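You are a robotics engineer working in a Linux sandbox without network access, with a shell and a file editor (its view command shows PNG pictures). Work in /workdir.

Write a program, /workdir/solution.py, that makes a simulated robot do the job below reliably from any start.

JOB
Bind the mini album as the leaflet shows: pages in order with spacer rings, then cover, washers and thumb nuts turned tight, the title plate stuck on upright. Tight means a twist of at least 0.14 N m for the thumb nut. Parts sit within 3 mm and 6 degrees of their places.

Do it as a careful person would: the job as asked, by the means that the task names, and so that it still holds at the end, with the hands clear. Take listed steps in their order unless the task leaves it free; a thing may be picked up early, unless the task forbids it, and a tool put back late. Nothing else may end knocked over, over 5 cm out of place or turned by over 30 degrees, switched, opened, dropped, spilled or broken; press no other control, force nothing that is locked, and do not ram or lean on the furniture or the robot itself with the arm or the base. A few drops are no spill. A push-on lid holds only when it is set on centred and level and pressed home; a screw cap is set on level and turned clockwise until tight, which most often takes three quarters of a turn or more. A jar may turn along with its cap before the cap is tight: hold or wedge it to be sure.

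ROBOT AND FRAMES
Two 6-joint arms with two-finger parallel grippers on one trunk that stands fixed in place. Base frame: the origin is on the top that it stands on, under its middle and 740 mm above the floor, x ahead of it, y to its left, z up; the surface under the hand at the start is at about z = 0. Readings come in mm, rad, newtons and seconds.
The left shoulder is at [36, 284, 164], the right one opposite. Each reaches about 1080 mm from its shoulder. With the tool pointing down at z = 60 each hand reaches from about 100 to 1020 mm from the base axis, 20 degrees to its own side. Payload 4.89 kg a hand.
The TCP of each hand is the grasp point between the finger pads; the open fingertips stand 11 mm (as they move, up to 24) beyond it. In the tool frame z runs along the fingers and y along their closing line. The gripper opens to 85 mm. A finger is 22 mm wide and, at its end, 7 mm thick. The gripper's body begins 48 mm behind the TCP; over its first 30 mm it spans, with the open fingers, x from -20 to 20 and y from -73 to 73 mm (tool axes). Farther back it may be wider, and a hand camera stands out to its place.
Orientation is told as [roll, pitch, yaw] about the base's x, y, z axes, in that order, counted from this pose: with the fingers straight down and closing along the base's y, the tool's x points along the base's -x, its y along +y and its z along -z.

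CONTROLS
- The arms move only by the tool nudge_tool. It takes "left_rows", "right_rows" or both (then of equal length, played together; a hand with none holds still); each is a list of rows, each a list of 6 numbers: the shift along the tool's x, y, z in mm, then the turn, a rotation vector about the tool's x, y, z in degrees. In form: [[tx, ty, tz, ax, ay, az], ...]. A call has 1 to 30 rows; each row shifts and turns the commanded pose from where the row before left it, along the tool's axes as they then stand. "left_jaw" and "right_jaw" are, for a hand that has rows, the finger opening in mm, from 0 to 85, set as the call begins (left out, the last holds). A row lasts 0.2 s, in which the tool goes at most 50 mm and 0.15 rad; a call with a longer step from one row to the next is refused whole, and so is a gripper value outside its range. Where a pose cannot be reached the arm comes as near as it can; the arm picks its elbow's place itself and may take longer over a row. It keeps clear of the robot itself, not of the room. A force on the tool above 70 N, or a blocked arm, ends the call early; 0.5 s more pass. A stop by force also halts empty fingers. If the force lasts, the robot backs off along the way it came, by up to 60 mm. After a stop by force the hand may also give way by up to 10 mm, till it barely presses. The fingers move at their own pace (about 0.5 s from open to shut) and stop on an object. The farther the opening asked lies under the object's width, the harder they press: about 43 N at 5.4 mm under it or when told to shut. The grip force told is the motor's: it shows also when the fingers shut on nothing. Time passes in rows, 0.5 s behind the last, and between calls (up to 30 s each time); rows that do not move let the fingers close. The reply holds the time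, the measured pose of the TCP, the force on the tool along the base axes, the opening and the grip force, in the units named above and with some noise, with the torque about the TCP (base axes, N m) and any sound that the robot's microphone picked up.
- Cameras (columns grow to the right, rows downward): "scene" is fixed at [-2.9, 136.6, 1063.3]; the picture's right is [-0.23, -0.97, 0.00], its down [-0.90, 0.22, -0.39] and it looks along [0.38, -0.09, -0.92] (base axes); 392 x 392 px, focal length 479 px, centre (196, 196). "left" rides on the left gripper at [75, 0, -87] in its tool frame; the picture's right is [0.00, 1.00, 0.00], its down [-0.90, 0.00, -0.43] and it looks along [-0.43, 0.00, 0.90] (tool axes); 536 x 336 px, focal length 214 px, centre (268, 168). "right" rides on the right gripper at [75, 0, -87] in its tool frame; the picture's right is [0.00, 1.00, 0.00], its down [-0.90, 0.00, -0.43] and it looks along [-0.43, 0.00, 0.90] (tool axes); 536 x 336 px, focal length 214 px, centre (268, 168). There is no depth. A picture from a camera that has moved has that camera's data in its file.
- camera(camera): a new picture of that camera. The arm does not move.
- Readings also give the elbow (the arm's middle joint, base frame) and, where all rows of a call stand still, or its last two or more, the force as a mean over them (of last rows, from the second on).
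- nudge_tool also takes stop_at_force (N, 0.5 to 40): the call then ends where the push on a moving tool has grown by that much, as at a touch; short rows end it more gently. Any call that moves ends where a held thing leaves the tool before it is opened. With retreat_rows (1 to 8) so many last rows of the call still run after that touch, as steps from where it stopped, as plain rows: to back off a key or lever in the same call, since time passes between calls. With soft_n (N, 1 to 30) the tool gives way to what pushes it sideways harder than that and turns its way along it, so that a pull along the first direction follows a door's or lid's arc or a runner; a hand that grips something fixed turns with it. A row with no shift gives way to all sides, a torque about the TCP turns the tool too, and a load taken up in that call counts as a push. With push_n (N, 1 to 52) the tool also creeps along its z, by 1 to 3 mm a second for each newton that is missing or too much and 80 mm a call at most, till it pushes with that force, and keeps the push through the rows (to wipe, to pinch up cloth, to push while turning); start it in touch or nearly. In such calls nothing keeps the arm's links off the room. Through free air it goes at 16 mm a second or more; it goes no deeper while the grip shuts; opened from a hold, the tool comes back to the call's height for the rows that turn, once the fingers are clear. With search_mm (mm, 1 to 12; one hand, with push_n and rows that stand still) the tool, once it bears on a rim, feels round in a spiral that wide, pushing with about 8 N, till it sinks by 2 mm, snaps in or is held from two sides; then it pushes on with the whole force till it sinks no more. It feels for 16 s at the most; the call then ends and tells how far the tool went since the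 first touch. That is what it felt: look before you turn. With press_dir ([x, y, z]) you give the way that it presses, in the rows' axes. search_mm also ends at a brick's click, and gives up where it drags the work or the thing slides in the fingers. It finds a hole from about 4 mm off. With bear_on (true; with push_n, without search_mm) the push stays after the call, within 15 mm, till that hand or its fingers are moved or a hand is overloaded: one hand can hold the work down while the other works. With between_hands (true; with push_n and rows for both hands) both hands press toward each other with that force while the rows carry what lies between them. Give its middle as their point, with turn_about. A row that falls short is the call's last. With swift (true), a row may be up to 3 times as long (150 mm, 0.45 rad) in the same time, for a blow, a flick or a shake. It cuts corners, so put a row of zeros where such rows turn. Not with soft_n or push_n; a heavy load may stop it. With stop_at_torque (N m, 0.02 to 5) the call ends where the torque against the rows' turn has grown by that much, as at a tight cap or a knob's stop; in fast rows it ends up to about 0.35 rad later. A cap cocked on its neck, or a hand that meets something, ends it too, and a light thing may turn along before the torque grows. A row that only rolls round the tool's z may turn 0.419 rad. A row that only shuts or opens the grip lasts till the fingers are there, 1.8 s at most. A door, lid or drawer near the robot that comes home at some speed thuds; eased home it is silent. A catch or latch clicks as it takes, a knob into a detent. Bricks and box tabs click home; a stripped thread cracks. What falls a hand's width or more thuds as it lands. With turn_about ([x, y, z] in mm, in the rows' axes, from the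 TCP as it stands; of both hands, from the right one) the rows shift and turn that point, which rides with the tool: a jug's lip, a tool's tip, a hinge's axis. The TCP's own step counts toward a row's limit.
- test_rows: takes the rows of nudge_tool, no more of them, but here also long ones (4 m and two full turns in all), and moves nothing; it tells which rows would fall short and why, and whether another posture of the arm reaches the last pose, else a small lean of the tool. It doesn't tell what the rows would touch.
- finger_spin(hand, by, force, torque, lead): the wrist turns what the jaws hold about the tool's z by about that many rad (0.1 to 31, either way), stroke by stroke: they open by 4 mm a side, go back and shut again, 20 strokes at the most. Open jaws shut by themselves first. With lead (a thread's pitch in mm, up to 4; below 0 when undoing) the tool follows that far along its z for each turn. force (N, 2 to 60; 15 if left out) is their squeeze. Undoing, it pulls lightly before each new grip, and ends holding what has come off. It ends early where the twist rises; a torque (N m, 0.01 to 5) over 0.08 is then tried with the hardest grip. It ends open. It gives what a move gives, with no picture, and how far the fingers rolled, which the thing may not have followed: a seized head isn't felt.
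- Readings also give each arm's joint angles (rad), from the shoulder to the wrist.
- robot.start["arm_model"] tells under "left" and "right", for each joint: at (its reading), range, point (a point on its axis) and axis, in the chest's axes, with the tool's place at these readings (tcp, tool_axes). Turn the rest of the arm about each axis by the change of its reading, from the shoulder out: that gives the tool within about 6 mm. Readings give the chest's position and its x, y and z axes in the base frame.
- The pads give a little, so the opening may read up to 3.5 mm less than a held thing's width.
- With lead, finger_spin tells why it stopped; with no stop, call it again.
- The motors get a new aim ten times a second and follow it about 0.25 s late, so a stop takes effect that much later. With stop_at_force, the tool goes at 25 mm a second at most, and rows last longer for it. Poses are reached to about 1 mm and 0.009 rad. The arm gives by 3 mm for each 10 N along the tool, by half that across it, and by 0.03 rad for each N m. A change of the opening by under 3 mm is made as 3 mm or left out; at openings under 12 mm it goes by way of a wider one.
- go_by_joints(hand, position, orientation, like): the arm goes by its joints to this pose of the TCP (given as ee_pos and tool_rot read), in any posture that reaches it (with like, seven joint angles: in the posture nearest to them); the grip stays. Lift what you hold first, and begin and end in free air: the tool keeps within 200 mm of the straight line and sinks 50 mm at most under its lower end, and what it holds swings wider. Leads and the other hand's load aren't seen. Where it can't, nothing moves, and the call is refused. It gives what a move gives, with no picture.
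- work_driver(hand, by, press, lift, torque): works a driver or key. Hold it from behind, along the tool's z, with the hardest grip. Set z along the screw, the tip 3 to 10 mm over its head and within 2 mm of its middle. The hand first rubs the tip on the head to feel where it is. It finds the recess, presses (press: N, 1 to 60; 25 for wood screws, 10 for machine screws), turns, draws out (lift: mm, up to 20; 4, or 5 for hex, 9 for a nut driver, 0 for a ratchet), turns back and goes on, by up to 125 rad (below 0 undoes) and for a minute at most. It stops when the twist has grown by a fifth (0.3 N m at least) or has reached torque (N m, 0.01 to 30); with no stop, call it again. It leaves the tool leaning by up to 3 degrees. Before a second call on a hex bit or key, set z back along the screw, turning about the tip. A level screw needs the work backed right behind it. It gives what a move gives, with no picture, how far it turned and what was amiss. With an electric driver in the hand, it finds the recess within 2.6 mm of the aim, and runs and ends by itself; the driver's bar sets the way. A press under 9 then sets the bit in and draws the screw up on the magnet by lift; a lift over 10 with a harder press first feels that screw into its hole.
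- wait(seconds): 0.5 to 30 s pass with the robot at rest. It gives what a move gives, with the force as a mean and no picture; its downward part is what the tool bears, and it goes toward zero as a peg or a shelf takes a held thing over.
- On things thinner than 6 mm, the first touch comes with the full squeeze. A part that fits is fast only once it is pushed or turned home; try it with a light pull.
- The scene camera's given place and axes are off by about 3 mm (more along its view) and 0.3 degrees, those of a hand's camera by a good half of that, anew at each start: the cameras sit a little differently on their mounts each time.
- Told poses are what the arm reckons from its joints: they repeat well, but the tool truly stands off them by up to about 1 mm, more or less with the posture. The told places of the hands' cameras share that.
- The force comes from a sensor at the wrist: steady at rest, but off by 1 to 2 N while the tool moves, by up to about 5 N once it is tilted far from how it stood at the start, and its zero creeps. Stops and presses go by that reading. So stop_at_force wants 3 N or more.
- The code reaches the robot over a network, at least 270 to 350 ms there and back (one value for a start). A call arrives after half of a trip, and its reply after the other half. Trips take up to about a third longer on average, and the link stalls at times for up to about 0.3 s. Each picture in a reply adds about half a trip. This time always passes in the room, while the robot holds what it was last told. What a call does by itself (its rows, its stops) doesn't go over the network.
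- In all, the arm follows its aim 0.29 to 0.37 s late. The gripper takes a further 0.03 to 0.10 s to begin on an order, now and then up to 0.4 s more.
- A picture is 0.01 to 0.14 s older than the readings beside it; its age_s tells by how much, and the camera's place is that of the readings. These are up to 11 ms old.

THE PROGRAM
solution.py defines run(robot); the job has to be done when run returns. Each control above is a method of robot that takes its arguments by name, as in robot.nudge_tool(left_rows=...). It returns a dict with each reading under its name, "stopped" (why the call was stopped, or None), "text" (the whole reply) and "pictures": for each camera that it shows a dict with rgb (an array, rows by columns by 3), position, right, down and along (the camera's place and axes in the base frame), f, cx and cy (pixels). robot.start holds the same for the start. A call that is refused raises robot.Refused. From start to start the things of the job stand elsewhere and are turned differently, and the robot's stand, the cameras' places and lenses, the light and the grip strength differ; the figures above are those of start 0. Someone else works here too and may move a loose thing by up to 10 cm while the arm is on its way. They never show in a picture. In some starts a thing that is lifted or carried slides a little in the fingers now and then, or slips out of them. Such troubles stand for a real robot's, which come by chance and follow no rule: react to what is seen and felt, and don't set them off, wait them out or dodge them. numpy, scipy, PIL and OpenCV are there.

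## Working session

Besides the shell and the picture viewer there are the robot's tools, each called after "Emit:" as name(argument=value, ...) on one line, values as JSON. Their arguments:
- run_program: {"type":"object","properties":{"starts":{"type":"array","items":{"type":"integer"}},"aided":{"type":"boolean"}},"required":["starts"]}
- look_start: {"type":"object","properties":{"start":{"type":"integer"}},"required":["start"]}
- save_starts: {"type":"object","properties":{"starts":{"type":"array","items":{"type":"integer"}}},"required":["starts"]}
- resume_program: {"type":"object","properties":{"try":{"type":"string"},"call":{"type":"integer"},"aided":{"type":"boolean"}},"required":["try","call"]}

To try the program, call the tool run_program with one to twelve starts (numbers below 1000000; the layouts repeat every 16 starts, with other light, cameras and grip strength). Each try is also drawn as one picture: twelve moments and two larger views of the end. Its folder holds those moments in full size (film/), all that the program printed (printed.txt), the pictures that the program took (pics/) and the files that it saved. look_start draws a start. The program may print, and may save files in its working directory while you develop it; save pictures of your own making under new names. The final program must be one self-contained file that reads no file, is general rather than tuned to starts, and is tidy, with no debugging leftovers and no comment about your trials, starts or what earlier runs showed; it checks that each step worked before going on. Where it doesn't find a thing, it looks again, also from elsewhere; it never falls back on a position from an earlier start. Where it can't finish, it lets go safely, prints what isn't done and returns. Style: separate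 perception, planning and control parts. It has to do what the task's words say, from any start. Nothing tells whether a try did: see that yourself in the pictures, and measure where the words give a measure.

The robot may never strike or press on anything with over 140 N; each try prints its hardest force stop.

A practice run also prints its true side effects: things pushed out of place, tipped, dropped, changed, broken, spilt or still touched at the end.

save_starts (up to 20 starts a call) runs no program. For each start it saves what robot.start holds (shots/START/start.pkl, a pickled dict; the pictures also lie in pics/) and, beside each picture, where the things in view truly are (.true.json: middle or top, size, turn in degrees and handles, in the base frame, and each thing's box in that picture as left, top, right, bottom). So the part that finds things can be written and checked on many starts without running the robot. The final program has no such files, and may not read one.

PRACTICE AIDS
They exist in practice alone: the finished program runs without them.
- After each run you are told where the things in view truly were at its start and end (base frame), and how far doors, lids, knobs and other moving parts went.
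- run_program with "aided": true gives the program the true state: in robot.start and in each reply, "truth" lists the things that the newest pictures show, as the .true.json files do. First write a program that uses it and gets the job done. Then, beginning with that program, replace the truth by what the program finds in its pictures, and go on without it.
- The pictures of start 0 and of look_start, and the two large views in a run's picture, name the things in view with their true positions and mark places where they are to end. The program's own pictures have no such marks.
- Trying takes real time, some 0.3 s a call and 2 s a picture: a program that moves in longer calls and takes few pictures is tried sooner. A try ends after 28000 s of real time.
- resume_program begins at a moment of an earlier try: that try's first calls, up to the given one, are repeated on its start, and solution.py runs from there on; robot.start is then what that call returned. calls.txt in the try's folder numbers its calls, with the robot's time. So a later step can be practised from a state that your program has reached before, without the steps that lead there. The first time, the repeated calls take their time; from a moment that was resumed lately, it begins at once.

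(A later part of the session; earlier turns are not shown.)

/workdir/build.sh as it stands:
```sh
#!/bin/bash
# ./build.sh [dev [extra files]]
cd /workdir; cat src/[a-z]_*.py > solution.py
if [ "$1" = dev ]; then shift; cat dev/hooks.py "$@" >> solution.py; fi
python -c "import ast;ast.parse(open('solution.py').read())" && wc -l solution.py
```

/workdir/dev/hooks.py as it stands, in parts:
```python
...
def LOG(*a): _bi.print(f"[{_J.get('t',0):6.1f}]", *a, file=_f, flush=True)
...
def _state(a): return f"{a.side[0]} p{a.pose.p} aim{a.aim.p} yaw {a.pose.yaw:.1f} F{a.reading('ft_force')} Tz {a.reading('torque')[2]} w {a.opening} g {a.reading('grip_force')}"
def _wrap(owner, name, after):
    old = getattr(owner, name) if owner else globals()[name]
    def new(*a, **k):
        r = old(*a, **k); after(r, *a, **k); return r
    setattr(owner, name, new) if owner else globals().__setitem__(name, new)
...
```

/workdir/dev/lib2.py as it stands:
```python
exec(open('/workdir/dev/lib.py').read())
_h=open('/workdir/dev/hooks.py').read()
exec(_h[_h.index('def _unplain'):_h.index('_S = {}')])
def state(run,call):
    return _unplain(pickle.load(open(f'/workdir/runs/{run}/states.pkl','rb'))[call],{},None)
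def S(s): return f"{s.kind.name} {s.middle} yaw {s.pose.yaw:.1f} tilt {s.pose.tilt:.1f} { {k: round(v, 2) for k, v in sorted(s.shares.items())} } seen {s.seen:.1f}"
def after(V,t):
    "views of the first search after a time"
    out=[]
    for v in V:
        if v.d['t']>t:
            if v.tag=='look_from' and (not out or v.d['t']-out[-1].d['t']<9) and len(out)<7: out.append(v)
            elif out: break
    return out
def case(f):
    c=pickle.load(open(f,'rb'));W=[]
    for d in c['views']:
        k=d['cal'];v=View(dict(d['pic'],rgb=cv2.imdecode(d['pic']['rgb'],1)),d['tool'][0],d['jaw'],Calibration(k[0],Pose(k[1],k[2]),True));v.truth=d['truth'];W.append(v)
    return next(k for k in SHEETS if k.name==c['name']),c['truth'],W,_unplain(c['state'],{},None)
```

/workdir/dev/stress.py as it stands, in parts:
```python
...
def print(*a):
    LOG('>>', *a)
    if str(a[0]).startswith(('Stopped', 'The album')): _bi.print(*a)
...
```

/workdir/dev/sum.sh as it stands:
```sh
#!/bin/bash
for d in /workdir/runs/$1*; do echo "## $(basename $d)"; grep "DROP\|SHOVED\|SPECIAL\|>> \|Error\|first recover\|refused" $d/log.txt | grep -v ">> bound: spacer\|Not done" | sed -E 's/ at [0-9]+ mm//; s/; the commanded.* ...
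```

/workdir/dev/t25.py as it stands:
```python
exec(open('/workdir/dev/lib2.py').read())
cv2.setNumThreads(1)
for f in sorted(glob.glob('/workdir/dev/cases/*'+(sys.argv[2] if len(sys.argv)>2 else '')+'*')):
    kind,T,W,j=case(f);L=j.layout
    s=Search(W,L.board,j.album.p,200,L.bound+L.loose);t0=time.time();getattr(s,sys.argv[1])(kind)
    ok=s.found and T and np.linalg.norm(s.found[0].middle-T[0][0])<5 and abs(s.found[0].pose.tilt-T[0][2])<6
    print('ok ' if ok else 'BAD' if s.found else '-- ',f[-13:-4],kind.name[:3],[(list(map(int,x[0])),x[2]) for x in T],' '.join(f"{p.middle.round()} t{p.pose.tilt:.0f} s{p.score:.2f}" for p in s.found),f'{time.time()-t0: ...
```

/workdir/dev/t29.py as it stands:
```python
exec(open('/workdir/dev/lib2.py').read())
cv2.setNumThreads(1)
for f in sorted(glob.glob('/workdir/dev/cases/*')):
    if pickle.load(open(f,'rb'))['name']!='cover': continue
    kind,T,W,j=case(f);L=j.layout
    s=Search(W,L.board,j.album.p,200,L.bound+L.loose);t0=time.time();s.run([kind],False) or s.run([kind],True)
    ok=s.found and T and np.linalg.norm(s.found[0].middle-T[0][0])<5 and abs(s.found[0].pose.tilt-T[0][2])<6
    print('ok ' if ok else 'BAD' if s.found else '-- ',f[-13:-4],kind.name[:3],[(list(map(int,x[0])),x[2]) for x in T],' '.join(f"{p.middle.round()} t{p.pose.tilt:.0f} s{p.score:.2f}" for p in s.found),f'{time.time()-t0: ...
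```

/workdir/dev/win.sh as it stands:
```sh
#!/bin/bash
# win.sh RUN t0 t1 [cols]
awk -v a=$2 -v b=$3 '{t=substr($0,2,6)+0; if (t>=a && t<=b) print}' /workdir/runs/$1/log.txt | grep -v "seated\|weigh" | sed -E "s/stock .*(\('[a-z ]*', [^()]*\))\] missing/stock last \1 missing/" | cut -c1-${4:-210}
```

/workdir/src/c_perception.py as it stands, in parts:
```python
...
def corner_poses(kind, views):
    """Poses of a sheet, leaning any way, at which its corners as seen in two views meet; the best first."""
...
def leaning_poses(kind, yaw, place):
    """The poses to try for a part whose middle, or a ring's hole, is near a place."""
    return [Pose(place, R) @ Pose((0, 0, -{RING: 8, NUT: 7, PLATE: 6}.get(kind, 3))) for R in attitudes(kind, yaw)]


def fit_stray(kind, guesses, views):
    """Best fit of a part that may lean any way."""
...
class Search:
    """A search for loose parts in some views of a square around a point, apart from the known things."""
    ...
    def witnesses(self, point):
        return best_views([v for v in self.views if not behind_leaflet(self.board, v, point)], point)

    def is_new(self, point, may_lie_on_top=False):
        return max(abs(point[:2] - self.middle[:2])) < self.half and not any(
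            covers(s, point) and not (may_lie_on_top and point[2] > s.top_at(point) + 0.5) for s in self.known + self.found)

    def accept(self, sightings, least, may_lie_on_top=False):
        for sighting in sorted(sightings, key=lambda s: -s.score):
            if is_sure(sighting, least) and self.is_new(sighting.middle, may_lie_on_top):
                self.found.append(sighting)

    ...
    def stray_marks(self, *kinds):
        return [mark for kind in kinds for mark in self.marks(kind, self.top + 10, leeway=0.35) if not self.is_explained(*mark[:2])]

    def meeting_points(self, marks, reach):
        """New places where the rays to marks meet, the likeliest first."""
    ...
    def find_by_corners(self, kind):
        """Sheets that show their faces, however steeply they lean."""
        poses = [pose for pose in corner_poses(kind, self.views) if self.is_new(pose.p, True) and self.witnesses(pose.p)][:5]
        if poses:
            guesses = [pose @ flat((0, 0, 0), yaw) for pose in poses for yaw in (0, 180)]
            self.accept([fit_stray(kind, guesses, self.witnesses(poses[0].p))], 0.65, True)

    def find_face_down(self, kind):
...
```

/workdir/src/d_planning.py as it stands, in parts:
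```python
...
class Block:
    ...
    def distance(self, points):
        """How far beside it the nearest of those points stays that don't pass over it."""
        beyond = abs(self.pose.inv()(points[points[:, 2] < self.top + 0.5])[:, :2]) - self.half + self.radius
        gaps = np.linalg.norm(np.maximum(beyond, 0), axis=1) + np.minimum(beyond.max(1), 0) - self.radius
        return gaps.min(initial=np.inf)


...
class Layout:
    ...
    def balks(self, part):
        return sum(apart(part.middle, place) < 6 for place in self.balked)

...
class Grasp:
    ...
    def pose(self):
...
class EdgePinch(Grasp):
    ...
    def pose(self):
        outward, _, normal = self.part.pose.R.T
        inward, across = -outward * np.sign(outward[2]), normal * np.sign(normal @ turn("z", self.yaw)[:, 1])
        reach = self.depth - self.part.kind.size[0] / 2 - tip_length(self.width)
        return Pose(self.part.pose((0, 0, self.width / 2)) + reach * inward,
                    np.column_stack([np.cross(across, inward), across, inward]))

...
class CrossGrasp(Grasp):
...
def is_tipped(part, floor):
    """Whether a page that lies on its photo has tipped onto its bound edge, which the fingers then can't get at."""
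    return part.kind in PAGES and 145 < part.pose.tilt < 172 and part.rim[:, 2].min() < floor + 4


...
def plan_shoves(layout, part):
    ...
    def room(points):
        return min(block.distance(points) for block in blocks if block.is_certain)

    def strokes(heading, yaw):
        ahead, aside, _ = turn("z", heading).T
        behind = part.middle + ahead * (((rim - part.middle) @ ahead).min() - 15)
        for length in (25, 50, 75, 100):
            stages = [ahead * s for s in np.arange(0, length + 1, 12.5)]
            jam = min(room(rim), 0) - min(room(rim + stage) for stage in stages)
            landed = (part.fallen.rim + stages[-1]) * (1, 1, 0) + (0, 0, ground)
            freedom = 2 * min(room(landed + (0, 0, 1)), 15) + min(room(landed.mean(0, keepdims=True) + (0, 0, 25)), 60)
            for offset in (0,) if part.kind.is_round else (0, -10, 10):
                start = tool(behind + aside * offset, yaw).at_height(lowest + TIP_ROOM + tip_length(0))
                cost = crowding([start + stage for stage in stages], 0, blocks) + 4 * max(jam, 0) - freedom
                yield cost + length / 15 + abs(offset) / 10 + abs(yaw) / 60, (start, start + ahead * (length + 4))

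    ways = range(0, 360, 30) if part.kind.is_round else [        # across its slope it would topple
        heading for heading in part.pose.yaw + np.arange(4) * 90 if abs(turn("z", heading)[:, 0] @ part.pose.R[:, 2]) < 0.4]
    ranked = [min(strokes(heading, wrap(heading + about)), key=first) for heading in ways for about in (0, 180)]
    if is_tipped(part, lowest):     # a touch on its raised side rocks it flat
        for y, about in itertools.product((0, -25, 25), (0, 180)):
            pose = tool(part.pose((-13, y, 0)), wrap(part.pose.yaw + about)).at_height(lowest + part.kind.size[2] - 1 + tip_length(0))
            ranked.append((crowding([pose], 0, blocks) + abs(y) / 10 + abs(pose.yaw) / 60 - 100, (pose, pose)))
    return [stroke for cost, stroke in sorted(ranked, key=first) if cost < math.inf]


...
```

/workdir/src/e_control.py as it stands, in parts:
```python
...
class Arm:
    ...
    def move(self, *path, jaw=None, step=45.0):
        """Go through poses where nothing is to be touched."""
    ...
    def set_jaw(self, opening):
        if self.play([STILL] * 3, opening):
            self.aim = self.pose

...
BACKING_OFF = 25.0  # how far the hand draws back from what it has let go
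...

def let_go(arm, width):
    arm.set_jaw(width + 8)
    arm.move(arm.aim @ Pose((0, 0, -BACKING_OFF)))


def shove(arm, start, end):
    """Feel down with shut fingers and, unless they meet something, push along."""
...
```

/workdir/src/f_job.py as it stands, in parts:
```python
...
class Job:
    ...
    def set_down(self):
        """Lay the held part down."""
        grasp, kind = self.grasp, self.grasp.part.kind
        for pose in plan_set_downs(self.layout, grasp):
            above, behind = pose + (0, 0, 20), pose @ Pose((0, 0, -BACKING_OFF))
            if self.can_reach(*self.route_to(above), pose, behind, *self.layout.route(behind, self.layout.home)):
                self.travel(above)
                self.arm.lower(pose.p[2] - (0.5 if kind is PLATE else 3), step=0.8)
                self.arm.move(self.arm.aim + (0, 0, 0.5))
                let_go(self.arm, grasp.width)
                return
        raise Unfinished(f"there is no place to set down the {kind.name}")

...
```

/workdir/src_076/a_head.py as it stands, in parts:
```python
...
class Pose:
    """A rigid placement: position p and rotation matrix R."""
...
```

```bash
cd /workdir && export OMP_NUM_THREADS=1; python - <<'EOF'
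import sys; sys.path.insert(0,'dev'); from ed import *
sub(V,'''        poses = [pose for pose in corner_poses(kind, self.views) if self.is_new(pose.p, True) and self.witnesses(pose.p)][:5]
''','''        poses = [pose for pose in corner_poses(kind, self.views)
                 if self.is_new(pose.p + (0, 0, 8), True) and self.witnesses(pose.p)][:5]
''')
EOF
cat > dev/t30.py <<'EOF'
exec(open('/workdir/dev/lib2.py').read())
kind,T,W,j=case(glob.glob('/workdir/dev/cases/*'+sys.argv[1]+'*')[0]);L=j.layout
print(T,[t for t in W[3].truth if 'front' in t['name']])
s=Search(W,L.board,j.album.p,200,L.bound+L.loose)
p=np.array(T[0][0]);V=s.witnesses(p)
print([(q.p,round(q.tilt),round(q.yaw)) for q in corner_poses(kind,W)[:5]])
print(S(fit_stray(kind,leaning_poses(kind,0,p),V)))
m=s.stray_marks(kind);print(len(m),s.meeting_points(m,12.0)[:8])
EOF
python dev/t30.py 1078_1950;python dev/t29.py x 2>&1| head -7 | tail -1
```

```text
[([334.0, -44.0, 34.0], -87.0, 60)] [{'name': 'album front cover', 'centre': [334.0, -44.0, 34.0], 'size': [124.0, 57.0, 4.0], 'yaw': -87.0, 'tilt': 60, 'foot_top_z': [8.0, 59.0]}]
[(array([340.48, -47.38,  27.05]), 36, 178)]
cover [334.21 -44.39  33.33] yaw 3.3 tilt 60.1 {'frame': 0.68, 'outline': 0.83} seen 4.3
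24 [array([325.6 , -38.82,   8.22]), array([334.41, -28.21,  33.27]), array([343.31, -44.36,  43.04]), array([355.76, -25.09,  61.06]), array([343.82, -24.82,  68.96])]
ok  1075_2279 cov [([311, 59, 57], 0)] [310.  58.  56.] t0 s0.92 1.3s [(array([312.,  56.,  53.]), 5), (array([313.,  56.,  53.]), 13)]
```

```bash
cd /workdir && export OMP_NUM_THREADS=1; python - <<'EOF'
import sys; sys.path.insert(0,'dev'); from ed import *
sub(V,'''            self.accept([fit_stray(kind, guesses, self.witnesses(poses[0].p))], 0.65, True)
''','''            guesses += leaning_poses(kind, poses[0].yaw, poses[0].p + (0, 0, 4))
            self.accept([fit_stray(kind, guesses, self.witnesses(poses[0].p))], 0.65, True)
''')
sub(C,'''def let_go(arm, width):
    arm.set_jaw(width + 8)
    arm.move(arm.aim @ Pose((0, 0, -BACKING_OFF)))
''','''def let_go(arm, width):
    """Open the fingers and draw them back as far as the arm can."""
    arm.set_jaw(width + 8)
    with contextlib.suppress(Mishap):
        arm.move(arm.aim @ Pose((0, 0, -BACKING_OFF)))
''')
sub(J,'pose @ Pose((0, 0, -BACKING_OFF))\n','pose @ Pose((0, 0, -BACKING_OFF - 15))\n')
sub(P,'''    if is_tipped(part, lowest):     # a touch on its raised side rocks it flat
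''','''    if is_tipped(part, lowest) and not layout.balks(part):      # a touch on its raised side may rock it flat
''')
sub(P,'''            freedom = 2 * min(room(landed + (0, 0, 1)), 15) + min(room(landed.mean(0, keepdims=True) + (0, 0, 25)), 60)
''','''            freedom = (min(room(landed.mean(0, keepdims=True) + (0, 0, 25)), 60)
                       - sum(2 * max(15 - block.distance(landed + (0, 0, 1)), 0) for block in blocks if block.is_certain))
''')
EOF
python dev/t25.py find_by_corners | grep -v "^ok" | grep -v ", 1[4-8][0-9])" ; cat dev/t27.py
```

```text
BAD 1021_0834 yel [] [436.  22.  14.] t0 s0.94 2.7s
--  1021_0998 yel [([398, 43, 61], 56)]  0.1s
BAD 1070_0737 yel [] [248. 101.  14.] t0 s0.81 4.6s
--  1073_1149 yel [([369, 163, 30], 16)]  0.2s
--  1075_0837 yel [([307, 77, 39], 0)]  0.1s
--  1078_1950 cov [([334, -44, 34], 60)]  2.8s
--  1079_1718 cov [([334, 53, 30], 48)]  0.2s
exec(open('/workdir/dev/lib2.py').read())
cv2.setNumThreads(1)
print(len(hand_points(35)))
for f in sorted(glob.glob('/workdir/dev/cases/*'+(sys.argv[1] if len(sys.argv)>1 else '')+'*')):
    kind,T,W,j=case(f);L=j.layout;L.balked=[]
    s=Search(W,L.board,j.album.p,200,L.bound+L.loose);found=s.run([kind],True)
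    if not found: print(f[-13:-4],'not found');continue
    p=found[0];L.loose.append(p);t0=time.time();G=plan_grasps(L,p);t1=time.time()
    R=[] if G else plan_shoves(L,p)
    print(f[-13:-4],kind.name[:3],(p.middle-j.album.p).round(),f't{p.pose.tilt:.0f}',[(type(g).__name__[0],round(g.yaw),g.lean,round(g.shift)) for g in G[:3]],[(b.p-a.p).round()[:2] for a,b in R[:4]] if not G else '',f'{t1-t0:.1f} {time.time()-t1:.1f}',flush=True)
```

```bash
cd /workdir && export OMP_NUM_THREADS=1; timeout 550 python dev/t27.py 078_start107[4579] | grep -v "('G'\|('C'\|('E'"; cat dev/drop.py
```

```text
1066
1074_0546 gre [-61. -34.  15.] t160 [] [array([0., 0.]), array([0., 0.]), array([0., 0.]), array([0., 0.])] 0.0 1.0
1075_1621 pur [ 21. -61.  33.] t56 [] [array([ 1., 29.]), array([ 1., 29.]), array([ -1., -29.]), array([ -1., -29.])] 0.1 0.4
1077_0131 ora [-53.  -6.  16.] t168 [] [array([0., 0.]), array([0., 0.]), array([0., 0.]), array([0., 0.])] 0.0 1.3
1077_1033 yel [39. -4. 20.] t159 [] [array([0., 0.]), array([0., 0.]), array([0., 0.]), array([0., 0.])] 0.0 1.1
1079_0961 yel [38. 33. 16.] t4 [] [array([  1., -29.]), array([  1., -29.]), array([-1., 29.]), array([-1., 29.])] 0.1 1.3
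1079_1718 cov [-57.  67.  29.] t48 [] [array([11., 27.]), array([11., 27.]), array([-20., -50.]), array([-20., -50.])] 0.0 0.7

import random as _random
_P = {'spacer ring': 0.03, 'cover': 0.5, 'washer': 0.35, 'thumb nut': 0.25, 'title plate': 0.7}
_put_on = Job.put_on
def _dropping(j, step):
    arm = j.arm
    if 'rng' not in _J: _J['rng'] = _random.Random(int(abs(arm.robot.start['left_ee_pos'][0] * 977))); _J['done'] = set()
    rng = _J['rng']
    if id(step) not in _J['done'] and rng.random() < _P.get(step.kind.name, 0.3):
        _J['done'].add(id(step))
        seat = j.album @ step.seat
        goal = (seat @ j.grasp.hold.inv()).at_height(TRAVEL_HEIGHT)
        rows = arm.rows_along(j.layout.route(arm.aim, goal))
        k = rng.randint(2, len(rows) + 2)
        if k > len(rows):
            j.travel(goal); seated = seat @ j.checked_hold().inv(); j.is_offered = True
            arm.move(seated.at_height(rng.uniform(STUD_TOP + seated.p[2] - step.seat.p[2] + 1, TRAVEL_HEIGHT)))
        else:
            arm.play(rows[:k])
        LOG('DROP', step, f'row {k}/{len(rows)}', arm.pose.p)
        arm.play((rows[k:] + [STILL] * 2)[:2], step.kind.grip_width + 6)
        arm.set_jaw(step.kind.grip_width - step.kind.squeezes[-1])
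        arm.give_up_move('dropped for a test')
    _J['done'].add(id(step))
    return _put_on(j, step)
Job.put_on = _dropping
_print = print
def print(*a):
    LOG('>>', *a)
    if str(a[0]).startswith(('Stopped', 'The album')): _bi.print(*a)
```

```bash
cd /workdir && sed -i "s/'cover': 0.5/'cover': 1.0/; s/'spacer ring': 0.03/'spacer ring': 0.12/; s/_P.get(step.kind.name, 0.3)/_P.get(step.kind.name, 0.15)/" dev/drop.py && cat >> dev/drop.py <<'EOF'
_wrap(None, 'shove', lambda r, a, s, e: LOG('   SHOVED', s.p, e.p, _state(a)))
_wrap(None, 'take', lambda r, a, g: type(g) is not Grasp and LOG('   SPECIAL', type(g).__name__, round(g.yaw), g.lean, g.shift))
EOF
./build.sh dev dev/drop.py
```

```text
2243 solution.py
```

Emit:
run_program(starts=[1080,1081,1082,1083,1084,1085,1086,1087], aided=true)

```text
start 1080: the program ran to its end; ended at 1901 s after 1052 calls; force stops 0; side effects: none; picture: runs/079_start1080/film.png
truly, at the start (base frame, mm): album page middle [320.0, -170.0, 21.0], turned -90.0 degrees; album page middle [215.0, 340.0, 21.0], turned -90.0 degrees; spacer ring middle [436.0, -1.0, 12.0], turned 177.0 degrees; album page middle [420.0, 340.0, 21.0], turned -90.0 degrees; album page middle [215.0, -170.0, 21.0], turned -90.0 degrees; spacer ring middle [392.0, 88.0, 12.0], turned -16.0 degrees; album front cover middle [421.0, -170.0, 18.0], turned -90.0 degrees; title plate middle [320.0, 340.0, 19.0], turned -90.0 degrees; flower washer middle [410.0, 210.0, 18.0], turned -90.0 degrees; flower washer middle [410.0, -40.0, 18.0], turned -90.0 degrees; thumb nut middle [389.0, 249.0, 14.0], turned -90.0 degrees; album leaflet middle [566.0, 85.0, 133.0], turned -90.0 degrees; album back cover middle [320.0, 85.0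, 40.0], turned -90.0 degrees; album project board middle [305.0, 85.0, 8.0], turned -90.0 degrees; purple t-shirt middle [283.0, 579.0, 32.0], its own corners (two of the hem, then the upper outer ends) [[204.0, 575.0, 1.0], [276.0, 583.0, 1.0], [332.0, 481.0, 1.0], [228.0, 656.0, 1.0]], the middle of its top edge [367.0, 557.0, 5.0], 20% lying open
truly, at the end (base frame, mm): album page middle [319.0, 85.0, 17.0], turned -90.0 degrees; album page middle [319.0, 85.0, 28.0], turned -90.0 degrees; album page middle [320.0, 85.0, 39.0], turned -90.0 degrees; album page middle [320.0, 85.0, 50.0], turned -90.0 degrees; album front cover middle [320.0, 85.0, 57.0], turned -90.0 degrees; title plate middle [312.0, 85.0, 62.0], turned -90.0 degrees; flower washer middle [340.0, 43.0, 60.0], turned -90.0 degrees; flower washer middle [339.0, 127.0, 60.0], turned -91.0 degrees; thumb nut middle [340.0, 127.0, 68.0], turned 152.0 degrees; thumb nut middle [340.0, 43.0, 68.0], turned 137.0 degrees; album back cover middle [320.0, 85.0, 40.0], turned -90.0 degrees; album project board middle [305.0, 85.0, 8.0], turned -90.0 degrees; album leaflet middle [566.0, 85.0, 133.0], turned -90.0 degrees
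The album is bound.

start 1081: the program ran to its end; ended at 2077 s after 934 calls; force stops 0; side effects: none; picture: runs/079_start1081/film.png
truly, at the start (base frame, mm): album page middle [320.0, -220.0, 21.0], turned -90.0 degrees; spacer ring middle [338.0, -106.0, 12.0], turned -132.0 degrees; spacer ring middle [131.0, 28.0, 8.0], turned -90.0 degrees; album page middle [215.0, 290.0, 21.0], turned -90.0 degrees; spacer ring middle [202.0, 202.0, 12.0], turned -124.0 degrees; spacer ring middle [172.0, 35.0, 12.0], turned -47.0 degrees; album page middle [420.0, 290.0, 21.0], turned -90.0 degrees; spacer ring middle [273.0, -102.0, 12.0], turned -175.0 degrees; spacer ring middle [121.0, -37.0, 4.0], turned 74.0 degrees; album page middle [215.0, -220.0, 21.0], turned -90.0 degrees; spacer ring middle [523.0, 330.0, 4.0], turned -119.0 degrees; spacer ring middle [294.0, 237.0, 12.0], turned 36.0 degrees; album front cover middle [421.0, -220.0, 18.0], turned -90.0 degrees; title plate middle [320.0, 290.0, 19.0], turned -90.0 degrees; flower washer middle [410.0, 160.0, 18.0], turned -90.0 degrees; flower washer middle [410.0, -90.0, 18.0], turned -90.0 degrees
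truly, at the end (base frame, mm): album page middle [320.0, 35.0, 17.0], turned -91.0 degrees; album page middle [320.0, 34.0, 28.0], turned -91.0 degrees; album page middle [320.0, 34.0, 39.0], turned -91.0 degrees; album front cover middle [321.0, 35.0, 57.0], turned -91.0 degrees; title plate middle [313.0, 36.0, 62.0], turned -91.0 degrees; flower washer middle [339.0, -8.0, 60.0], turned -92.0 degrees; flower washer middle [341.0, 77.0, 60.0], turned -92.0 degrees; thumb nut middle [340.0, 76.0, 68.0], turned 168.0 degrees; thumb nut middle [339.0, -8.0, 68.0], turned 65.0 degrees; album back cover middle [320.0, 34.0, 40.0], turned -91.0 degrees; album project board middle [305.0, 35.0, 8.0], turned -90.0 degrees; album leaflet middle [566.0, 35.0, 133.0], turned -90.0 degrees
The album is bound.

start 1082: the program ran to its end; ended at 1581 s after 1139 calls; force stops 0; side effects: none; picture: runs/079_start1082/film.png
truly, at the start (base frame, mm): album page middle [370.0, -170.0, 21.0], turned -90.0 degrees; album page middle [265.0, 340.0, 21.0], turned -90.0 degrees; spacer ring middle [390.0, -80.0, 12.0], turned 72.0 degrees; album page middle [470.0, 340.0, 21.0], turned -90.0 degrees; album page middle [265.0, -170.0, 21.0], turned -90.0 degrees; album front cover middle [471.0, -170.0, 18.0], turned -90.0 degrees; title plate middle [370.0, 340.0, 19.0], turned -90.0 degrees; flower washer middle [460.0, 210.0, 18.0], turned -90.0 degrees; flower washer middle [460.0, -40.0, 18.0], turned -90.0 degrees; thumb nut middle [470.0, 145.0, 14.0], turned -90.0 degrees; thumb nut middle [273.0, -76.0, 14.0], turned 144.0 degrees; album leaflet middle [616.0, 85.0, 133.0], turned -90.0 degrees; cotton napkin middle [354.0, -388.0, 23.0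], its own corners [[360.0, -398.0, 1.0], [314.0, -485.0, 1.0], [379.0, -414.0, 1.0], [401.0, -266.0, 1.0]], 21% lying open; album back cover middle [370.0, 85.0, 40.0], turned -90.0 degrees; album project board middle [355.0, 85.0, 8.0], turned -90.0 degrees
truly, at the end (base frame, mm): album page middle [371.0, 84.0, 17.0], turned -90.0 degrees; album page middle [371.0, 84.0, 28.0], turned -90.0 degrees; album page middle [371.0, 84.0, 39.0], turned -90.0 degrees; album front cover middle [371.0, 84.0, 57.0], turned -90.0 degrees; title plate middle [370.0, 340.0, 19.0], turned -90.0 degrees; flower washer middle [390.0, 126.0, 60.0], turned -90.0 degrees; flower washer middle [410.0, 87.0, 13.0], turned -89.0 degrees; thumb nut middle [470.0, 145.0, 14.0], turned -90.0 degrees; thumb nut middle [273.0, -76.0, 14.0], turned 144.0 degrees; album back cover middle [371.0, 84.0, 40.0], turned -90.0 degrees; album project board middle [355.0, 85.0, 8.0], turned -90.0 degrees; album leaflet middle [616.0, 85.0, 133.0], turned -90.0 degrees
Stopped: the washer on the right post at 59 mm couldn't be bound

start 1083: the program ran to its end; ended at 1762 s after 884 calls; force stops 0; side effects: none; picture: runs/079_start1083/film.png
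truly, at the start (base frame, mm): album page middle [320.0, -220.0, 21.0], turned -90.0 degrees; spacer ring middle [146.0, 193.0, 12.0], turned -17.0 degrees; spacer ring middle [317.0, -62.0, 12.0], turned -75.0 degrees; album page middle [215.0, 290.0, 21.0], turned -90.0 degrees; spacer ring middle [236.0, 192.0, 12.0], turned 95.0 degrees; spacer ring middle [337.0, -108.0, 12.0], turned -15.0 degrees; album page middle [420.0, 290.0, 21.0], turned -90.0 degrees; spacer ring middle [298.0, 202.0, 12.0], turned -96.0 degrees; spacer ring middle [492.0, -221.0, 4.0], turned -17.0 degrees; album page middle [215.0, -220.0, 21.0], turned -90.0 degrees; spacer ring middle [153.0, -57.0, 12.0], turned 118.0 degrees; spacer ring middle [346.0, 124.0, 12.0], turned 26.0 degrees; album front cover middle [421.0, -220.0, 18.0], turned -90.0 degrees; title plate middle [320.0, 290.0, 19.0], turned -90.0 degrees; flower washer middle [410.0, 160.0, 18.0], turned -90.0 degrees; flower washer middle [410.0, -90.0, 18.0], turned -90.0 degrees
truly, at the end (base frame, mm): album page middle [320.0, 35.0, 17.0], turned -90.0 degrees; album page middle [320.0, 35.0, 28.0], turned -90.0 degrees; album page middle [320.0, 35.0, 39.0], turned -91.0 degrees; album page middle [320.0, 35.0, 50.0], turned -91.0 degrees; album front cover middle [321.0, 35.0, 57.0], turned -91.0 degrees; title plate middle [312.0, 36.0, 62.0], turned -91.0 degrees; flower washer middle [341.0, 77.0, 60.0], turned -91.0 degrees; flower washer middle [340.0, -7.0, 60.0], turned -90.0 degrees; thumb nut middle [340.0, 77.0, 68.0], turned 154.0 degrees; thumb nut middle [340.0, -7.0, 68.0], turned -40.0 degrees; album back cover middle [321.0, 35.0, 40.0], turned -90.0 degrees; album project board middle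 [305.0, 35.0, 8.0], turned -90.0 degrees; album leaflet middle [566.0, 35.0, 133.0], turned -90.0 degrees
The album is bound.

start 1084: the program ran to its end; ended at 2663 s after 1567 calls; force stops 0; side effects: none; picture: runs/079_start1084/film.png
truly, at the start (base frame, mm): album page middle [320.0, -170.0, 21.0], turned -90.0 degrees; spacer ring middle [395.0, 20.0, 12.0], turned -35.0 degrees; spacer ring middle [281.0, -43.0, 12.0], turned 116.0 degrees; album page middle [215.0, 340.0, 21.0], turned -90.0 degrees; spacer ring middle [298.0, 289.0, 12.0], turned 45.0 degrees; spacer ring middle [253.0, -79.0, 12.0], turned 57.0 degrees; album page middle [420.0, 340.0, 21.0], turned -90.0 degrees; spacer ring middle [184.0, 80.0, 12.0], turned 98.0 degrees; spacer ring middle [311.0, 180.0, 12.0], turned 166.0 degrees; album page middle [215.0, -170.0, 21.0], turned -90.0 degrees; spacer ring middle [231.0, 49.0, 12.0], turned -127.0 degrees; spacer ring middle [149.0, 177.0, 12.0], turned -132.0 degrees; album front cover middle [421.0, -170.0, 18.0], turned -90.0 degrees; title plate middle [320.0, 340.0, 19.0], turned -90.0 degrees; flower washer middle [410.0, 210.0, 18.0], turned -90.0 degrees; flower washer middle [410.0, -40.0, 18.0], turned -90.0 degrees
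truly, at the end (base frame, mm): album page middle [320.0, 85.0, 17.0], turned -90.0 degrees; album page middle [320.0, 85.0, 28.0], turned -90.0 degrees; album page middle [320.0, 85.0, 39.0], turned -90.0 degrees; album page middle [320.0, 85.0, 50.0], turned -90.0 degrees; album front cover middle [320.0, 85.0, 57.0], turned -90.0 degrees; flower washer middle [339.0, 43.0, 60.0], turned -90.0 degrees; thumb nut middle [339.0, 127.0, 68.0], turned 145.0 degrees; thumb nut middle [339.0, 43.0, 68.0], turned -107.0 degrees; album back cover middle [320.0, 85.0, 40.0], turned -90.0 degrees; album project board middle [305.0, 85.0, 8.0], turned -90.0 degrees; album leaflet middle [566.0, 85.0, 133.0], turned -90.0 degrees
Stopped: the title plate at 59 mm couldn't be bound

start 1085: the program ran to its end; ended at 1489 s after 713 calls; force stops 0; side effects: none; picture: runs/079_start1085/film.png
truly, at the start (base frame, mm): album page middle [370.0, -270.0, 21.0], turned -90.0 degrees; spacer ring middle [257.0, 153.0, 12.0], turned 63.0 degrees; spacer ring middle [101.0, 77.0, 4.0], turned -30.0 degrees; album page middle [265.0, 240.0, 21.0], turned -90.0 degrees; spacer ring middle [205.0, 198.0, 12.0], turned -176.0 degrees; spacer ring middle [139.0, 52.0, 4.0], turned 50.0 degrees; album page middle [470.0, 240.0, 21.0], turned -90.0 degrees; spacer ring middle [322.0, 308.0, 12.0], turned -13.0 degrees; spacer ring middle [354.0, -139.0, 12.0], turned 28.0 degrees; album page middle [265.0, -270.0, 21.0], turned -90.0 degrees; spacer ring middle [352.0, 88.0, 12.0], turned 78.0 degrees; spacer ring middle [390.0, -140.0, 12.0], turned 11.0 degrees; album front cover middle [471.0, -270.0, 18.0], turned -90.0 degrees; title plate middle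 [370.0, 240.0, 19.0], turned -90.0 degrees; flower washer middle [460.0, 110.0, 18.0], turned -90.0 degrees; flower washer middle [460.0, -140.0, 18.0], turned -90.0 degrees
truly, at the end (base frame, mm): album page middle [370.0, -15.0, 17.0], turned -90.0 degrees; album page middle [370.0, -15.0, 28.0], turned -90.0 degrees; album page middle [370.0, -15.0, 39.0], turned -90.0 degrees; album front cover middle [370.0, -15.0, 57.0], turned -90.0 degrees; title plate middle [362.0, -15.0, 62.0], turned -90.0 degrees; flower washer middle [390.0, -57.0, 60.0], turned -90.0 degrees; flower washer middle [389.0, 26.0, 60.0], turned -91.0 degrees; thumb nut middle [389.0, 27.0, 68.0], turned -52.0 degrees; thumb nut middle [390.0, -57.0, 68.0], turned 151.0 degrees; album back cover middle [370.0, -15.0, 40.0], turned -90.0 degrees; album project board middle [355.0, -15.0, 8.0], turned -90.0 degrees; album leaflet middle [616.0, -15.0, 133.0], turned -90.0 degrees
The album is bound.

start 1086: the program ran to its end; ended at 2041 s after 1139 calls; force stops 0; side effects: none; picture: runs/079_start1086/film.png
truly, at the start (base frame, mm): album page middle [320.0, -170.0, 21.0], turned -90.0 degrees; album page middle [215.0, 340.0, 21.0], turned -90.0 degrees; album page middle [420.0, 340.0, 21.0], turned -90.0 degrees; album page middle [215.0, -170.0, 21.0], turned -90.0 degrees; spacer ring middle [526.0, -171.0, 4.0], turned -147.0 degrees; album front cover middle [421.0, -170.0, 18.0], turned -90.0 degrees; title plate middle [320.0, 340.0, 19.0], turned -90.0 degrees; flower washer middle [410.0, 210.0, 18.0], turned -90.0 degrees; flower washer middle [410.0, -40.0, 18.0], turned -90.0 degrees; album leaflet middle [566.0, 85.0, 133.0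], turned -90.0 degrees; album back cover middle [320.0, 85.0, 40.0], turned -90.0 degrees; album project board middle [305.0, 85.0, 8.0], turned -90.0 degrees; cotton napkin middle [304.0, -388.0, 23.0], its own corners [[310.0, -398.0, 1.0], [264.0, -484.0, 1.0], [329.0, -414.0, 1.0], [351.0, -266.0, 1.0]], 21% lying open
truly, at the end (base frame, mm): album page middle [320.0, 85.0, 17.0], turned -90.0 degrees; album page middle [320.0, 85.0, 28.0], turned -90.0 degrees; album page middle [320.0, 85.0, 39.0], turned -90.0 degrees; album page middle [320.0, 85.0, 50.0], turned -90.0 degrees; album front cover middle [321.0, 85.0, 57.0], turned -91.0 degrees; title plate middle [307.0, 162.0, 29.0], turned -76.0 degrees; flower washer middle [340.0, 127.0, 60.0], turned -91.0 degrees; flower washer middle [340.0, 43.0, 60.0], turned -90.0 degrees; thumb nut middle [340.0, 127.0, 68.0], turned -139.0 degrees; thumb nut middle [340.0, 43.0, 68.0], turned -46.0 degrees; album back cover middle [321.0, 85.0, 40.0], turned -90.0 degrees; album project board middle [305.0, 85.0, 8.0], turned -90.0 degrees; album leaflet middle [566.0, 85.0, 133.0], turned -90.0 degrees
Stopped: no loose title plate is to be seen

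start 1087: the program ran to its end; ended at 2259 s after 1167 calls; force stops 0; side effects: none; picture: runs/079_start1087/film.png
truly, at the start (base frame, mm): album page middle [370.0, -170.0, 21.0], turned -90.0 degrees; spacer ring middle [342.0, -32.0, 12.0], turned -31.0 degrees; spacer ring middle [319.0, 331.0, 12.0], turned -145.0 degrees; album page middle [265.0, 340.0, 21.0], turned -90.0 degrees; spacer ring middle [376.0, 173.0, 12.0], turned -121.0 degrees; spacer ring middle [352.0, 238.0, 12.0], turned -140.0 degrees; album page middle [470.0, 340.0, 21.0], turned -90.0 degrees; spacer ring middle [209.0, 210.0, 12.0], turned 51.0 degrees; spacer ring middle [185.0, 276.0, 8.0], turned -161.0 degrees; album page middle [265.0, -170.0, 21.0], turned -90.0 degrees; spacer ring middle [117.0, 181.0, 4.0], turned -28.0 degrees; spacer ring middle [144.0, 7.0, 4.0], turned -129.0 degrees; album front cover middle [471.0, -170.0, 18.0], turned -90.0 degrees; title plate middle [370.0, 340.0, 19.0], turned -90.0 degrees; flower washer middle [460.0, 210.0, 18.0], turned -90.0 degrees; flower washer middle [460.0, -40.0, 18.0], turned -90.0 degrees
truly, at the end (base frame, mm): album page middle [369.0, 85.0, 17.0], turned -90.0 degrees; album page middle [369.0, 85.0, 28.0], turned -90.0 degrees; album page middle [369.0, 85.0, 39.0], turned -90.0 degrees; album front cover middle [370.0, 86.0, 57.0], turned -90.0 degrees; title plate middle [362.0, 87.0, 62.0], turned -91.0 degrees; flower washer middle [389.0, 43.0, 60.0], turned -90.0 degrees; flower washer middle [389.0, 127.0, 60.0], turned -89.0 degrees; thumb nut middle [389.0, 127.0, 68.0], turned 68.0 degrees; thumb nut middle [389.0, 43.0, 68.0], turned 72.0 degrees; album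 back cover middle [370.0, 85.0, 40.0], turned -90.0 degrees; album project board middle [355.0, 85.0, 8.0], turned -90.0 degrees; album leaflet middle [616.0, 85.0, 133.0], turned -90.0 degrees
The album is bound.
```

```bash
cd /workdir && dev/sum.sh 079 130 | grep -v ">> bound"; for s in 1082 1084 1086; do grep "recover call" runs/079_start$s/log.txt | tail -9 | head -3; done
```

```text
## 079_start1080
[ 407.8] >> spacer ring on the right post: the fingers didn't close on it
[ 646.5] DROP purple page row 7/9 [284.   13.3 122.4]
[ 649.5] >> purple page: the left arm stopped: dropped for a test
[ 774.3] >> spacer ring on the left post: it has to be laid down and taken anew
[ 903.0] >> spacer ring on the right post: it isn't where it was seen
[ 972.2] DROP cover row 6/9 [363.7 -24.  122.1]
[ 975.4] >> cover: the left arm stopped: dropped for a test
[1035.3] >> cover: it has to be laid down and taken anew
[1453.0] DROP thumb nut on the right post row 6/8 [277.  -10.  122.7]
[1456.0] >> thumb nut on the right post: the left arm stopped: dropped for a test
[1774.2] DROP title plate row 2/8 [320.  339.1 121.9]
[1777.2] >> title plate: the right arm stopped: dropped for a test
[1900.5] >> The album is bound.
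## 079_start1081
[ 183.8] >> spacer ring on the left post: it isn't where it was seen
[ 746.3] >> spacer ring on the right post: the fingers didn't close on it
[ 863.1] >> spacer ring on the right post: it has to be laid down and taken anew
[ 979.6] DROP cover row 7/10 [364.  -74.6 121.5]
[ 982.6] >> cover: the left arm stopped: dropped for a test
[1391.5] >> thumb nut on the right post: it has to be laid down and taken anew
[1462.1] DROP thumb nut on the right post row 5/5 [339.4  -7.8 121.7]
[1465.4] >> thumb nut on the right post: the left arm stopped: dropped for a test
[2076.5] >> The album is bound.
## 079_start1082
[ 163.4] DROP spacer ring on the left post row 5/6 [363.8 102.2 121.7]
[ 167.0] >> spacer ring on the left post: the left arm stopped: dropped for a test
[ 821.1] DROP cover row 9/10 [384.8  47.9 121.7]
[ 824.2] >> cover: the left arm stopped: dropped for a test
[ 938.0] DROP washer on the left post row 5/6 [408.   84.5 122.2]
[ 941.0] >> washer on the left post: the left arm stopped: dropped for a test
[1012.2] >> washer on the left post: it isn't where it was seen
[1064.0] >> washer on the right post: neither hand could get at it
[1127.9] >> washer on the right post: neither hand could get at it
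[1192.4] >> washer on the right post: neither hand could get at it
[1256.2] >> washer on the right post: neither hand could get at it
[1320.7] >> washer on the right post: neither hand could get at it
[1385.1] >> washer on the right post: neither hand could get at it
[1449.0] >> washer on the right post: neither hand could get at it
[1512.0] >> washer on the right post: neither hand could get at it
[1575.8] >> washer on the right post: neither hand could get at it
[1575.8] >> Stopped: the washer on the right post couldn't be bound
## 079_start1083
[ 185.6] >> spacer ring on the left post: it isn't where it was seen
[ 616.8] DROP spacer ring on the right post row 4/7 [229.4 -37.1 122.1]
[ 619.9] >> spacer ring on the right post: the left arm stopped: dropped for a test
[ 816.8] >> spacer ring on the right post: it has to be laid down and taken anew
[ 934.2] DROP cover row 10/10 [319.7  35.3 121.4]
[ 937.5] >> cover: the left arm stopped: dropped for a test
[1641.0] DROP title plate row 3/8 [317.6 246.4 122.3]
[1644.2] >> title plate: the right arm stopped: dropped for a test
[1761.5] >> The album is bound.
## 079_start1084
[ 411.6] DROP spacer ring on the right post row 4/5 [321.6  13.8 121.8]
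[ 414.8] >> spacer ring on the right post: the left arm stopped: dropped for a test
[ 523.5] DROP yellow page row 6/9 [357.9 193.4 121.9]
[ 526.6] >> yellow page: the left arm stopped: dropped for a test
[ 845.9] DROP cover row 9/9 [321.5  84.5 121.6]
[ 849.2] >> cover: the left arm stopped: dropped for a test
[1062.6] DROP thumb nut on the left post row 2/4 [419.7 144.5 122. ]
[1065.8] >> thumb nut on the left post: the left arm stopped: dropped for a test
[1328.3] DROP thumb nut on the right post row 3/6 [305.2 172.4 122.4]
[1331.5] >> thumb nut on the right post: the left arm stopped: dropped for a test
[1634.9] DROP title plate row 6/8 [313.8 170.7 121.6]
[1638.1] >> title plate: the left arm stopped: dropped for a test
[1698.0] >> Trying again, as it wasn't felt under the fingertip
[1944.2] >> title plate: it isn't where it was seen
[2133.7] >> title plate: it isn't where it was seen
[2263.8] >> title plate: it isn't where it was seen
[2322.3] >> title plate: it isn't where it was seen
[2382.5] >> title plate: it has shifted in the fingers
[2464.1] >> title plate: the right arm stopped: it fell short
[2596.3] >> title plate: it isn't where it was seen
[2654.1] >> title plate: it isn't where it was seen
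[2654.1] >> Stopped: the title plate couldn't be bound
## 079_start1085
[ 208.1] >> spacer ring on the right post: it has left the fingers
[ 252.1] DROP green page row 6/9 [320.4  94.7 121.9]
[ 255.1] >> green page: the left arm stopped: dropped for a test
[ 695.4] DROP spacer ring on the right post row 5/13 [340.9 209.1 121.7]
[ 698.5] >> spacer ring on the right post: the left arm stopped: dropped for a test
[ 801.9] DROP cover row 10/9 [370.9 -15.8 113.7]
[ 805.1] >> cover: the left arm stopped: dropped for a test
[1137.0] >> thumb nut on the right post: it has to be laid down and taken anew
[1489.2] >> The album is bound.
## 079_start1086
[ 206.2] DROP spacer ring on the right post row 5/4 [340.9  44.4 109. ]
[ 209.5] >> spacer ring on the right post: the left arm stopped: dropped for a test
[ 582.7] DROP spacer ring on the left post row 6/7 [341.4  87.7 122. ]
[ 585.9] >> spacer ring on the left post: the left arm stopped: dropped for a test
[ 810.5] >> spacer ring on the left post: it has to be laid down and taken anew
[ 944.3] >> spacer ring on the right post: it has to be laid down and taken anew
[1069.3] DROP cover row 8/9 [334.   49.8 122.1]
[1072.4] >> cover: the left arm stopped: dropped for a test
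[1263.2] DROP thumb nut on the left post row 6/5 [340.7 128.7 106.7]
[1266.6] >> thumb nut on the left post: the left arm stopped: dropped for a test
[1739.3] DROP title plate row 6/8 [313.1 171.3 121.8]
[1742.5] >> title plate: the left arm stopped: dropped for a test
[1823.6] >> title plate: it has shifted in the fingers
[1902.7] >> title plate: the right arm stopped: it fell short
[2033.6] >> Stopped: no loose title plate is to be seen
## 079_start1087
[ 196.2] >> spacer ring on the left post: it isn't where it was seen
[ 503.7] DROP spacer ring on the right post row 8/8 [391.6  43.8 121.8]
[ 507.0] >> spacer ring on the right post: the left arm stopped: dropped for a test
[ 740.9] DROP purple page row 10/9 [366.   86.1 121.6]
[ 744.3] >> purple page: the left arm stopped: dropped for a test
[ 818.2] >> spacer ring on the left post: it has to be laid down and taken anew
[ 970.4] >> spacer ring on the right post: it has to be laid down and taken anew
[1110.1] DROP cover row 8/9 [385.4  49.2 121.5]
[1113.3] >> cover: the left arm stopped: dropped for a test
[1182.9] >> cover: it has to be laid down and taken anew
[1265.0] >> cover: the left arm stopped: stopped in row 7 (left hand): the held thing left the tool
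[1391.4] DROP washer on the left post row 7/7 [391.2 126.6 122.1]
[1394.9] >> washer on the left post: the left arm stopped: dropped for a test
[1783.1] >> thumb nut on the right post: it has to be laid down and taken anew
[2138.7] DROP title plate row 5/8 [365.7 213.  121.8]
[2142.1] >> title plate: the left arm stopped: dropped for a test
[2258.5] >> The album is bound.
[1012.2] == recover call 673 washer on the left post at 59 mm
[1064.0] == recover call 706 washer on the right post at 59 mm
[1127.9] == recover call 760 washer on the right post at 59 mm
[1331.5] == recover call 715 thumb nut on the right post at 62 mm
[1638.1] == recover call 818 title plate at 59 mm
[1944.2] == recover call 1045 title plate at 59 mm
[ 209.5] == recover call 121 spacer ring on the right post at 15 mm
[ 585.9] == recover call 350 spacer ring on the left post at 36 mm
[ 810.5] == recover call 519 spacer ring on the left post at 47 mm
```

```bash
cd /workdir && cat runs/0[3-7]*/printed.txt runs/07[0-9]*/log.txt 2>/dev/null | grep -v "bound:" | grep "left the tool\|left the fingers\|shifted in" | sed -E 's/^\[[ 0-9.]*\] >> //; s/ at [0-9]+ mm//; s/ on the (left|right) post//; s/the (left|right) arm stopped: stopped in row [0-9]+ \((left|right) hand\)://; s/;.*//' | sort | uniq -c | sort -rn; ls runs | wc -l; dev/win.sh 079_start1086 1735 1910 200
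```

```text
     11 orange page:  the held thing left the tool
      6 purple page:  the held thing left the tool
      4 yellow page:  the held thing left the tool
      4 title plate: it has shifted in the fingers
      4 cover:  the held thing left the tool
      3 spacer ring: it has shifted in the fingers
      2 thumb nut: it has shifted in the fingers
      1 washer:  the held thing left the tool
      1 thumb nut:  the held thing left the tool
      1 spacer ring: it has left the fingers
      1 spacer ring:  the held thing left the tool
      1 green page:  the held thing left the tool
      1 cover: it has left the fingers
      1 [2709.6]    text l p[292.5 128.5 122.4] aim[276.14 180.25  27.53] yaw 85.0 F[-0.2, 1.1, -0.2] Tz 0.02 w 53.2 g 0.0 ['stopped in row 5 (left hand): the held thing left the tool
      1 [1764.9]    text l p[320.2  86.3 122. ] aim[ 430.32 -155.89   32.27] yaw 89.8 F[0.7, -1.2, 0.4] Tz -0.02 w 51.3 g 0.0 ['stopped in row 9 (left hand): the held thing left the tool
      1 [1707.5]    text l p[391.3 -95.9 122.5] aim[ 420.44 -168.93   32.33] yaw -90.3 F[0.7, -0.4, 1.4] Tz -0.03 w 54.4 g 0.3 ['stopped in row 5 (left hand): the held thing left the tool
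      1 [1599.0]    text r p[237.4  76.2  51.4] aim[237.01  76.33  60.27] yaw 0.1 F[0.4, 0.3, 0.2] Tz 0.0 w 0.0 g 28.5 ['stopped in row 11 (right hand): the held thing left the tool
      1 [1464.4]    text l p[ 442.7 -108.1  161.8] aim[ 442.15 -107.93   30.97] yaw -92.0 F[-0.1, 2.5, 1.0] Tz -0.07 w 48.0 g 0.0 ['stopped in row 4 (left hand): the held thing left the tool
      1 [1366.3]    text l p[208.6  73.2 122. ] aim[156.43  92.07  36.71] yaw 28.0 F[0.7, 0.3, -0.1] Tz 0.02 w 4.9 g 0.1 ['stopped in row 7 (left hand): the held thing left the tool
      1 [1328.2]    text l p[263.2  81.5 121.4] aim[208.62  76.67  36.43] yaw 89.6 F[0.9, -0.3, 0.7] Tz -0.02 w 3.7 g 0.1 ['stopped in row 4 (left hand): the held thing left the tool
      1 [1265.0]    text l p[372.   85.9 122.1] aim[264.92  75.04  27.69] yaw 90.1 F[-0.7, -1.0, 0.8] Tz -0.03 w 51.3 g 0.1 ['stopped in row 7 (left hand): the held thing left the tool
      1 [1195.7]    text l p[314.   85.7 122.3] aim[254.91  83.18  43.13] yaw -90.4 F[0.9, -0.2, 0.3] Tz -0.03 w 4.1 g 0.0 ['stopped in row 9 (left hand): the held thing left the tool
      1 [1120.6]    text l p[314.7  84.1 122.3] aim[ 210.28 -169.82   45.31] yaw -90.5 F[-1.1, -0.1, 0.0] Tz 0.03 w 4.5 g 0.1 ['stopped in row 10 (left hand): the held thing left the tool
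      1 [ 989.2]    text l p[261.7  28.8 122. ] aim[209.04  24.47  37.15] yaw 90.3 F[1.1, 0.2, 0.3] Tz 0.01 w 4.1 g 0.1 ['stopped in row 4 (left hand): the held thing left the tool
      1 [ 671.7]    text l p[390.4 277.4 122.7] aim[414.38 340.71  45.14] yaw 90.0 F[1.8, 0.5, 0.4] Tz 0.03 w 3.1 g 0.1 ['stopped in row 4 (left hand): the held thing left the tool
      1 [ 665.3]    text l p[363.   84.2 122.3] aim[348.92  78.34  38.93] yaw 89.0 F[0.5, 0.0, -0.2] Tz 0.01 w 4.0 g 0.0 ['heard: thud', 'stopped in row 4 (left hand): the held thing left the tool
      1 [ 605.3]    text l p[358.1  82.4 121.8] aim[346.08  78.27  39.36] yaw 87.1 F[-0.3, 0.0, -0.3] Tz 0.01 w 4.8 g 0.0 ['stopped in row 4 (left hand): the held thing left the tool
      1 [ 545.8]    text l p[357.4  82.5 122.2] aim[345.73  79.25  38.49] yaw 87.0 F[0.0, -0.3, 0.0] Tz 0.01 w 3.5 g 0.1 ['stopped in row 4 (left hand): the held thing left the tool
      1 [ 486.4]    text l p[365.5  84.4 122. ] aim[348.45  77.09  38.92] yaw 90.1 F[0.2, -0.4, -0.2] Tz 0.0 w 4.8 g 0.0 ['heard: thud, thud', 'stopped in row 5 (left hand): the held thing left the tool
      1 [ 426.1]    text l p[365.1  84.9 122.6] aim[347.68  80.52  37.99] yaw 90.2 F[0.5, -0.2, 0.2] Tz 0.01 w 4.8 g 0.0 ['heard: thud, thud', 'stopped in row 5 (left hand): the held thing left the tool
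      1 [ 364.4]    text l p[365.   84.9 121.6] aim[352.3   97.03  38.46] yaw 90.3 F[-0.1, -0.3, 0.1] Tz 0.02 w 3.5 g 0.0 ['heard: thud, thud, thud', 'stopped in row 6 (left hand): the held thing left the tool
      1 [ 299.1]    text l p[356.6  89.8 122. ] aim[347.68  94.83  39.11] yaw 82.0 F[-0.2, 0.0, 0.4] Tz 0.01 w 4.8 g 0.0 ['stopped in row 4 (left hand): the held thing left the tool
      1 [ 238.1]    text l p[356.5  89.2 121.9] aim[340.15  97.39  38.72] yaw 84.6 F[-0.1, 0.3, -0.4] Tz 0.0 w 3.5 g 0.1 ['heard: thud', 'stopped in row 5 (left hand): the held thing left the tool
      1 [ 178.3]    text l p[348.3  91.4 121.8] aim[335.69  96.56  39.15] yaw 80.6 F[0.4, -0.1, 0.1] Tz 0.01 w 3.5 g 0.0 ['stopped in row 4 (left hand): the held thing left the tool
      1 [ 105.0]    text l p[314.9  83.1 121.9] aim[ 315.3  -169.76   45.39] yaw -89.9 F[-0.1, 0.7, -0.1] Tz -0.01 w 4.8 g 0.0 ['stopped in row 9 (left hand): the held thing left the tool
200
[1737.1]    took title plate shift 0.0 l p[318.4 340.5  41.8] aim[318.62 340.67  41.35] yaw 89.8 F[-0.4, -0.3, 0.3] Tz 0.01 w 21.7 g 1.8 want [318.62 340.67  41.35]
[1739.3] DROP title plate at 59 mm row 6/8 [313.1 171.3 121.8]
[1742.5] >> title plate at 59 mm: the left arm stopped: dropped for a test
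[1742.5] == recover call 912 title plate at 59 mm
[1747.6]    inhand #181 title plate [ 1.12 -1.63 -0.  ] -0.04 {'label': 0.58} 0.62 [312.8   85.62  98.75] []
[1784.0] stock last ('late', 313, 164, 25, 0.79, 51) missing []
[1795.4]    again #191 title plate [312.9  162.56  30.2 ] yaw 0.8 tilt 42 {'label': 0.91} seen 1.0 moved [-0.21 -2.26  4.66] [('late', [314.0, 162.0, 29.0], -89.0, 51)]
[1797.8]    again #192 title plate [312.65 161.81  30.19] yaw 1.0 tilt 48 {'label': 0.87} seen 2.0 moved [-0.25 -0.75 -0.01] [('late', [314.0, 162.0, 29.0], -89.0, 51)]
[1816.7]    took title plate shift 0.0 l p[313.7 179.1  45.7] aim[313.57 178.69  45.34] yaw 88.5 F[-1.0, 0.7, 1.2] Tz 0.08 w 21.7 g 3.0 want [313.57 178.69  45.34]
[1819.6]    inhand #193 title plate [ 1.41  1.87 -0.  ] -0.02 {'label': 0.55} 0.76 [309.34  85.41  98.53] []
[1823.6]    inhand #194 title plate [ 1.56  1.95 -0.  ] 0.05 {'label': 0.55} 0.76 [309.24  85.34  98.51] []
[1823.6] >> title plate at 59 mm: it has shifted in the fingers
[1823.6] == recover call 971 title plate at 59 mm
[1829.2]    inhand #195 title plate [ 1.54  1.87 -0.  ] -0.02 {'label': 0.45} 0.76 [309.32  85.34  98.51] []
[1865.7] stock last ('late', 306, 163, 28, 0.79, 48) missing []
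[1900.8]    again #207 title plate [306.48 163.61  29.98] yaw 16.6 tilt 57 {'label': 0.98} seen 1.0 moved [0.16 0.6  1.32] [('late', [307.0, 162.0, 29.0], -76.0, 49)]
[1902.7] >> title plate at 59 mm: the right arm stopped: it fell short
[1902.7] == recover call 1030 title plate at 59 mm
```

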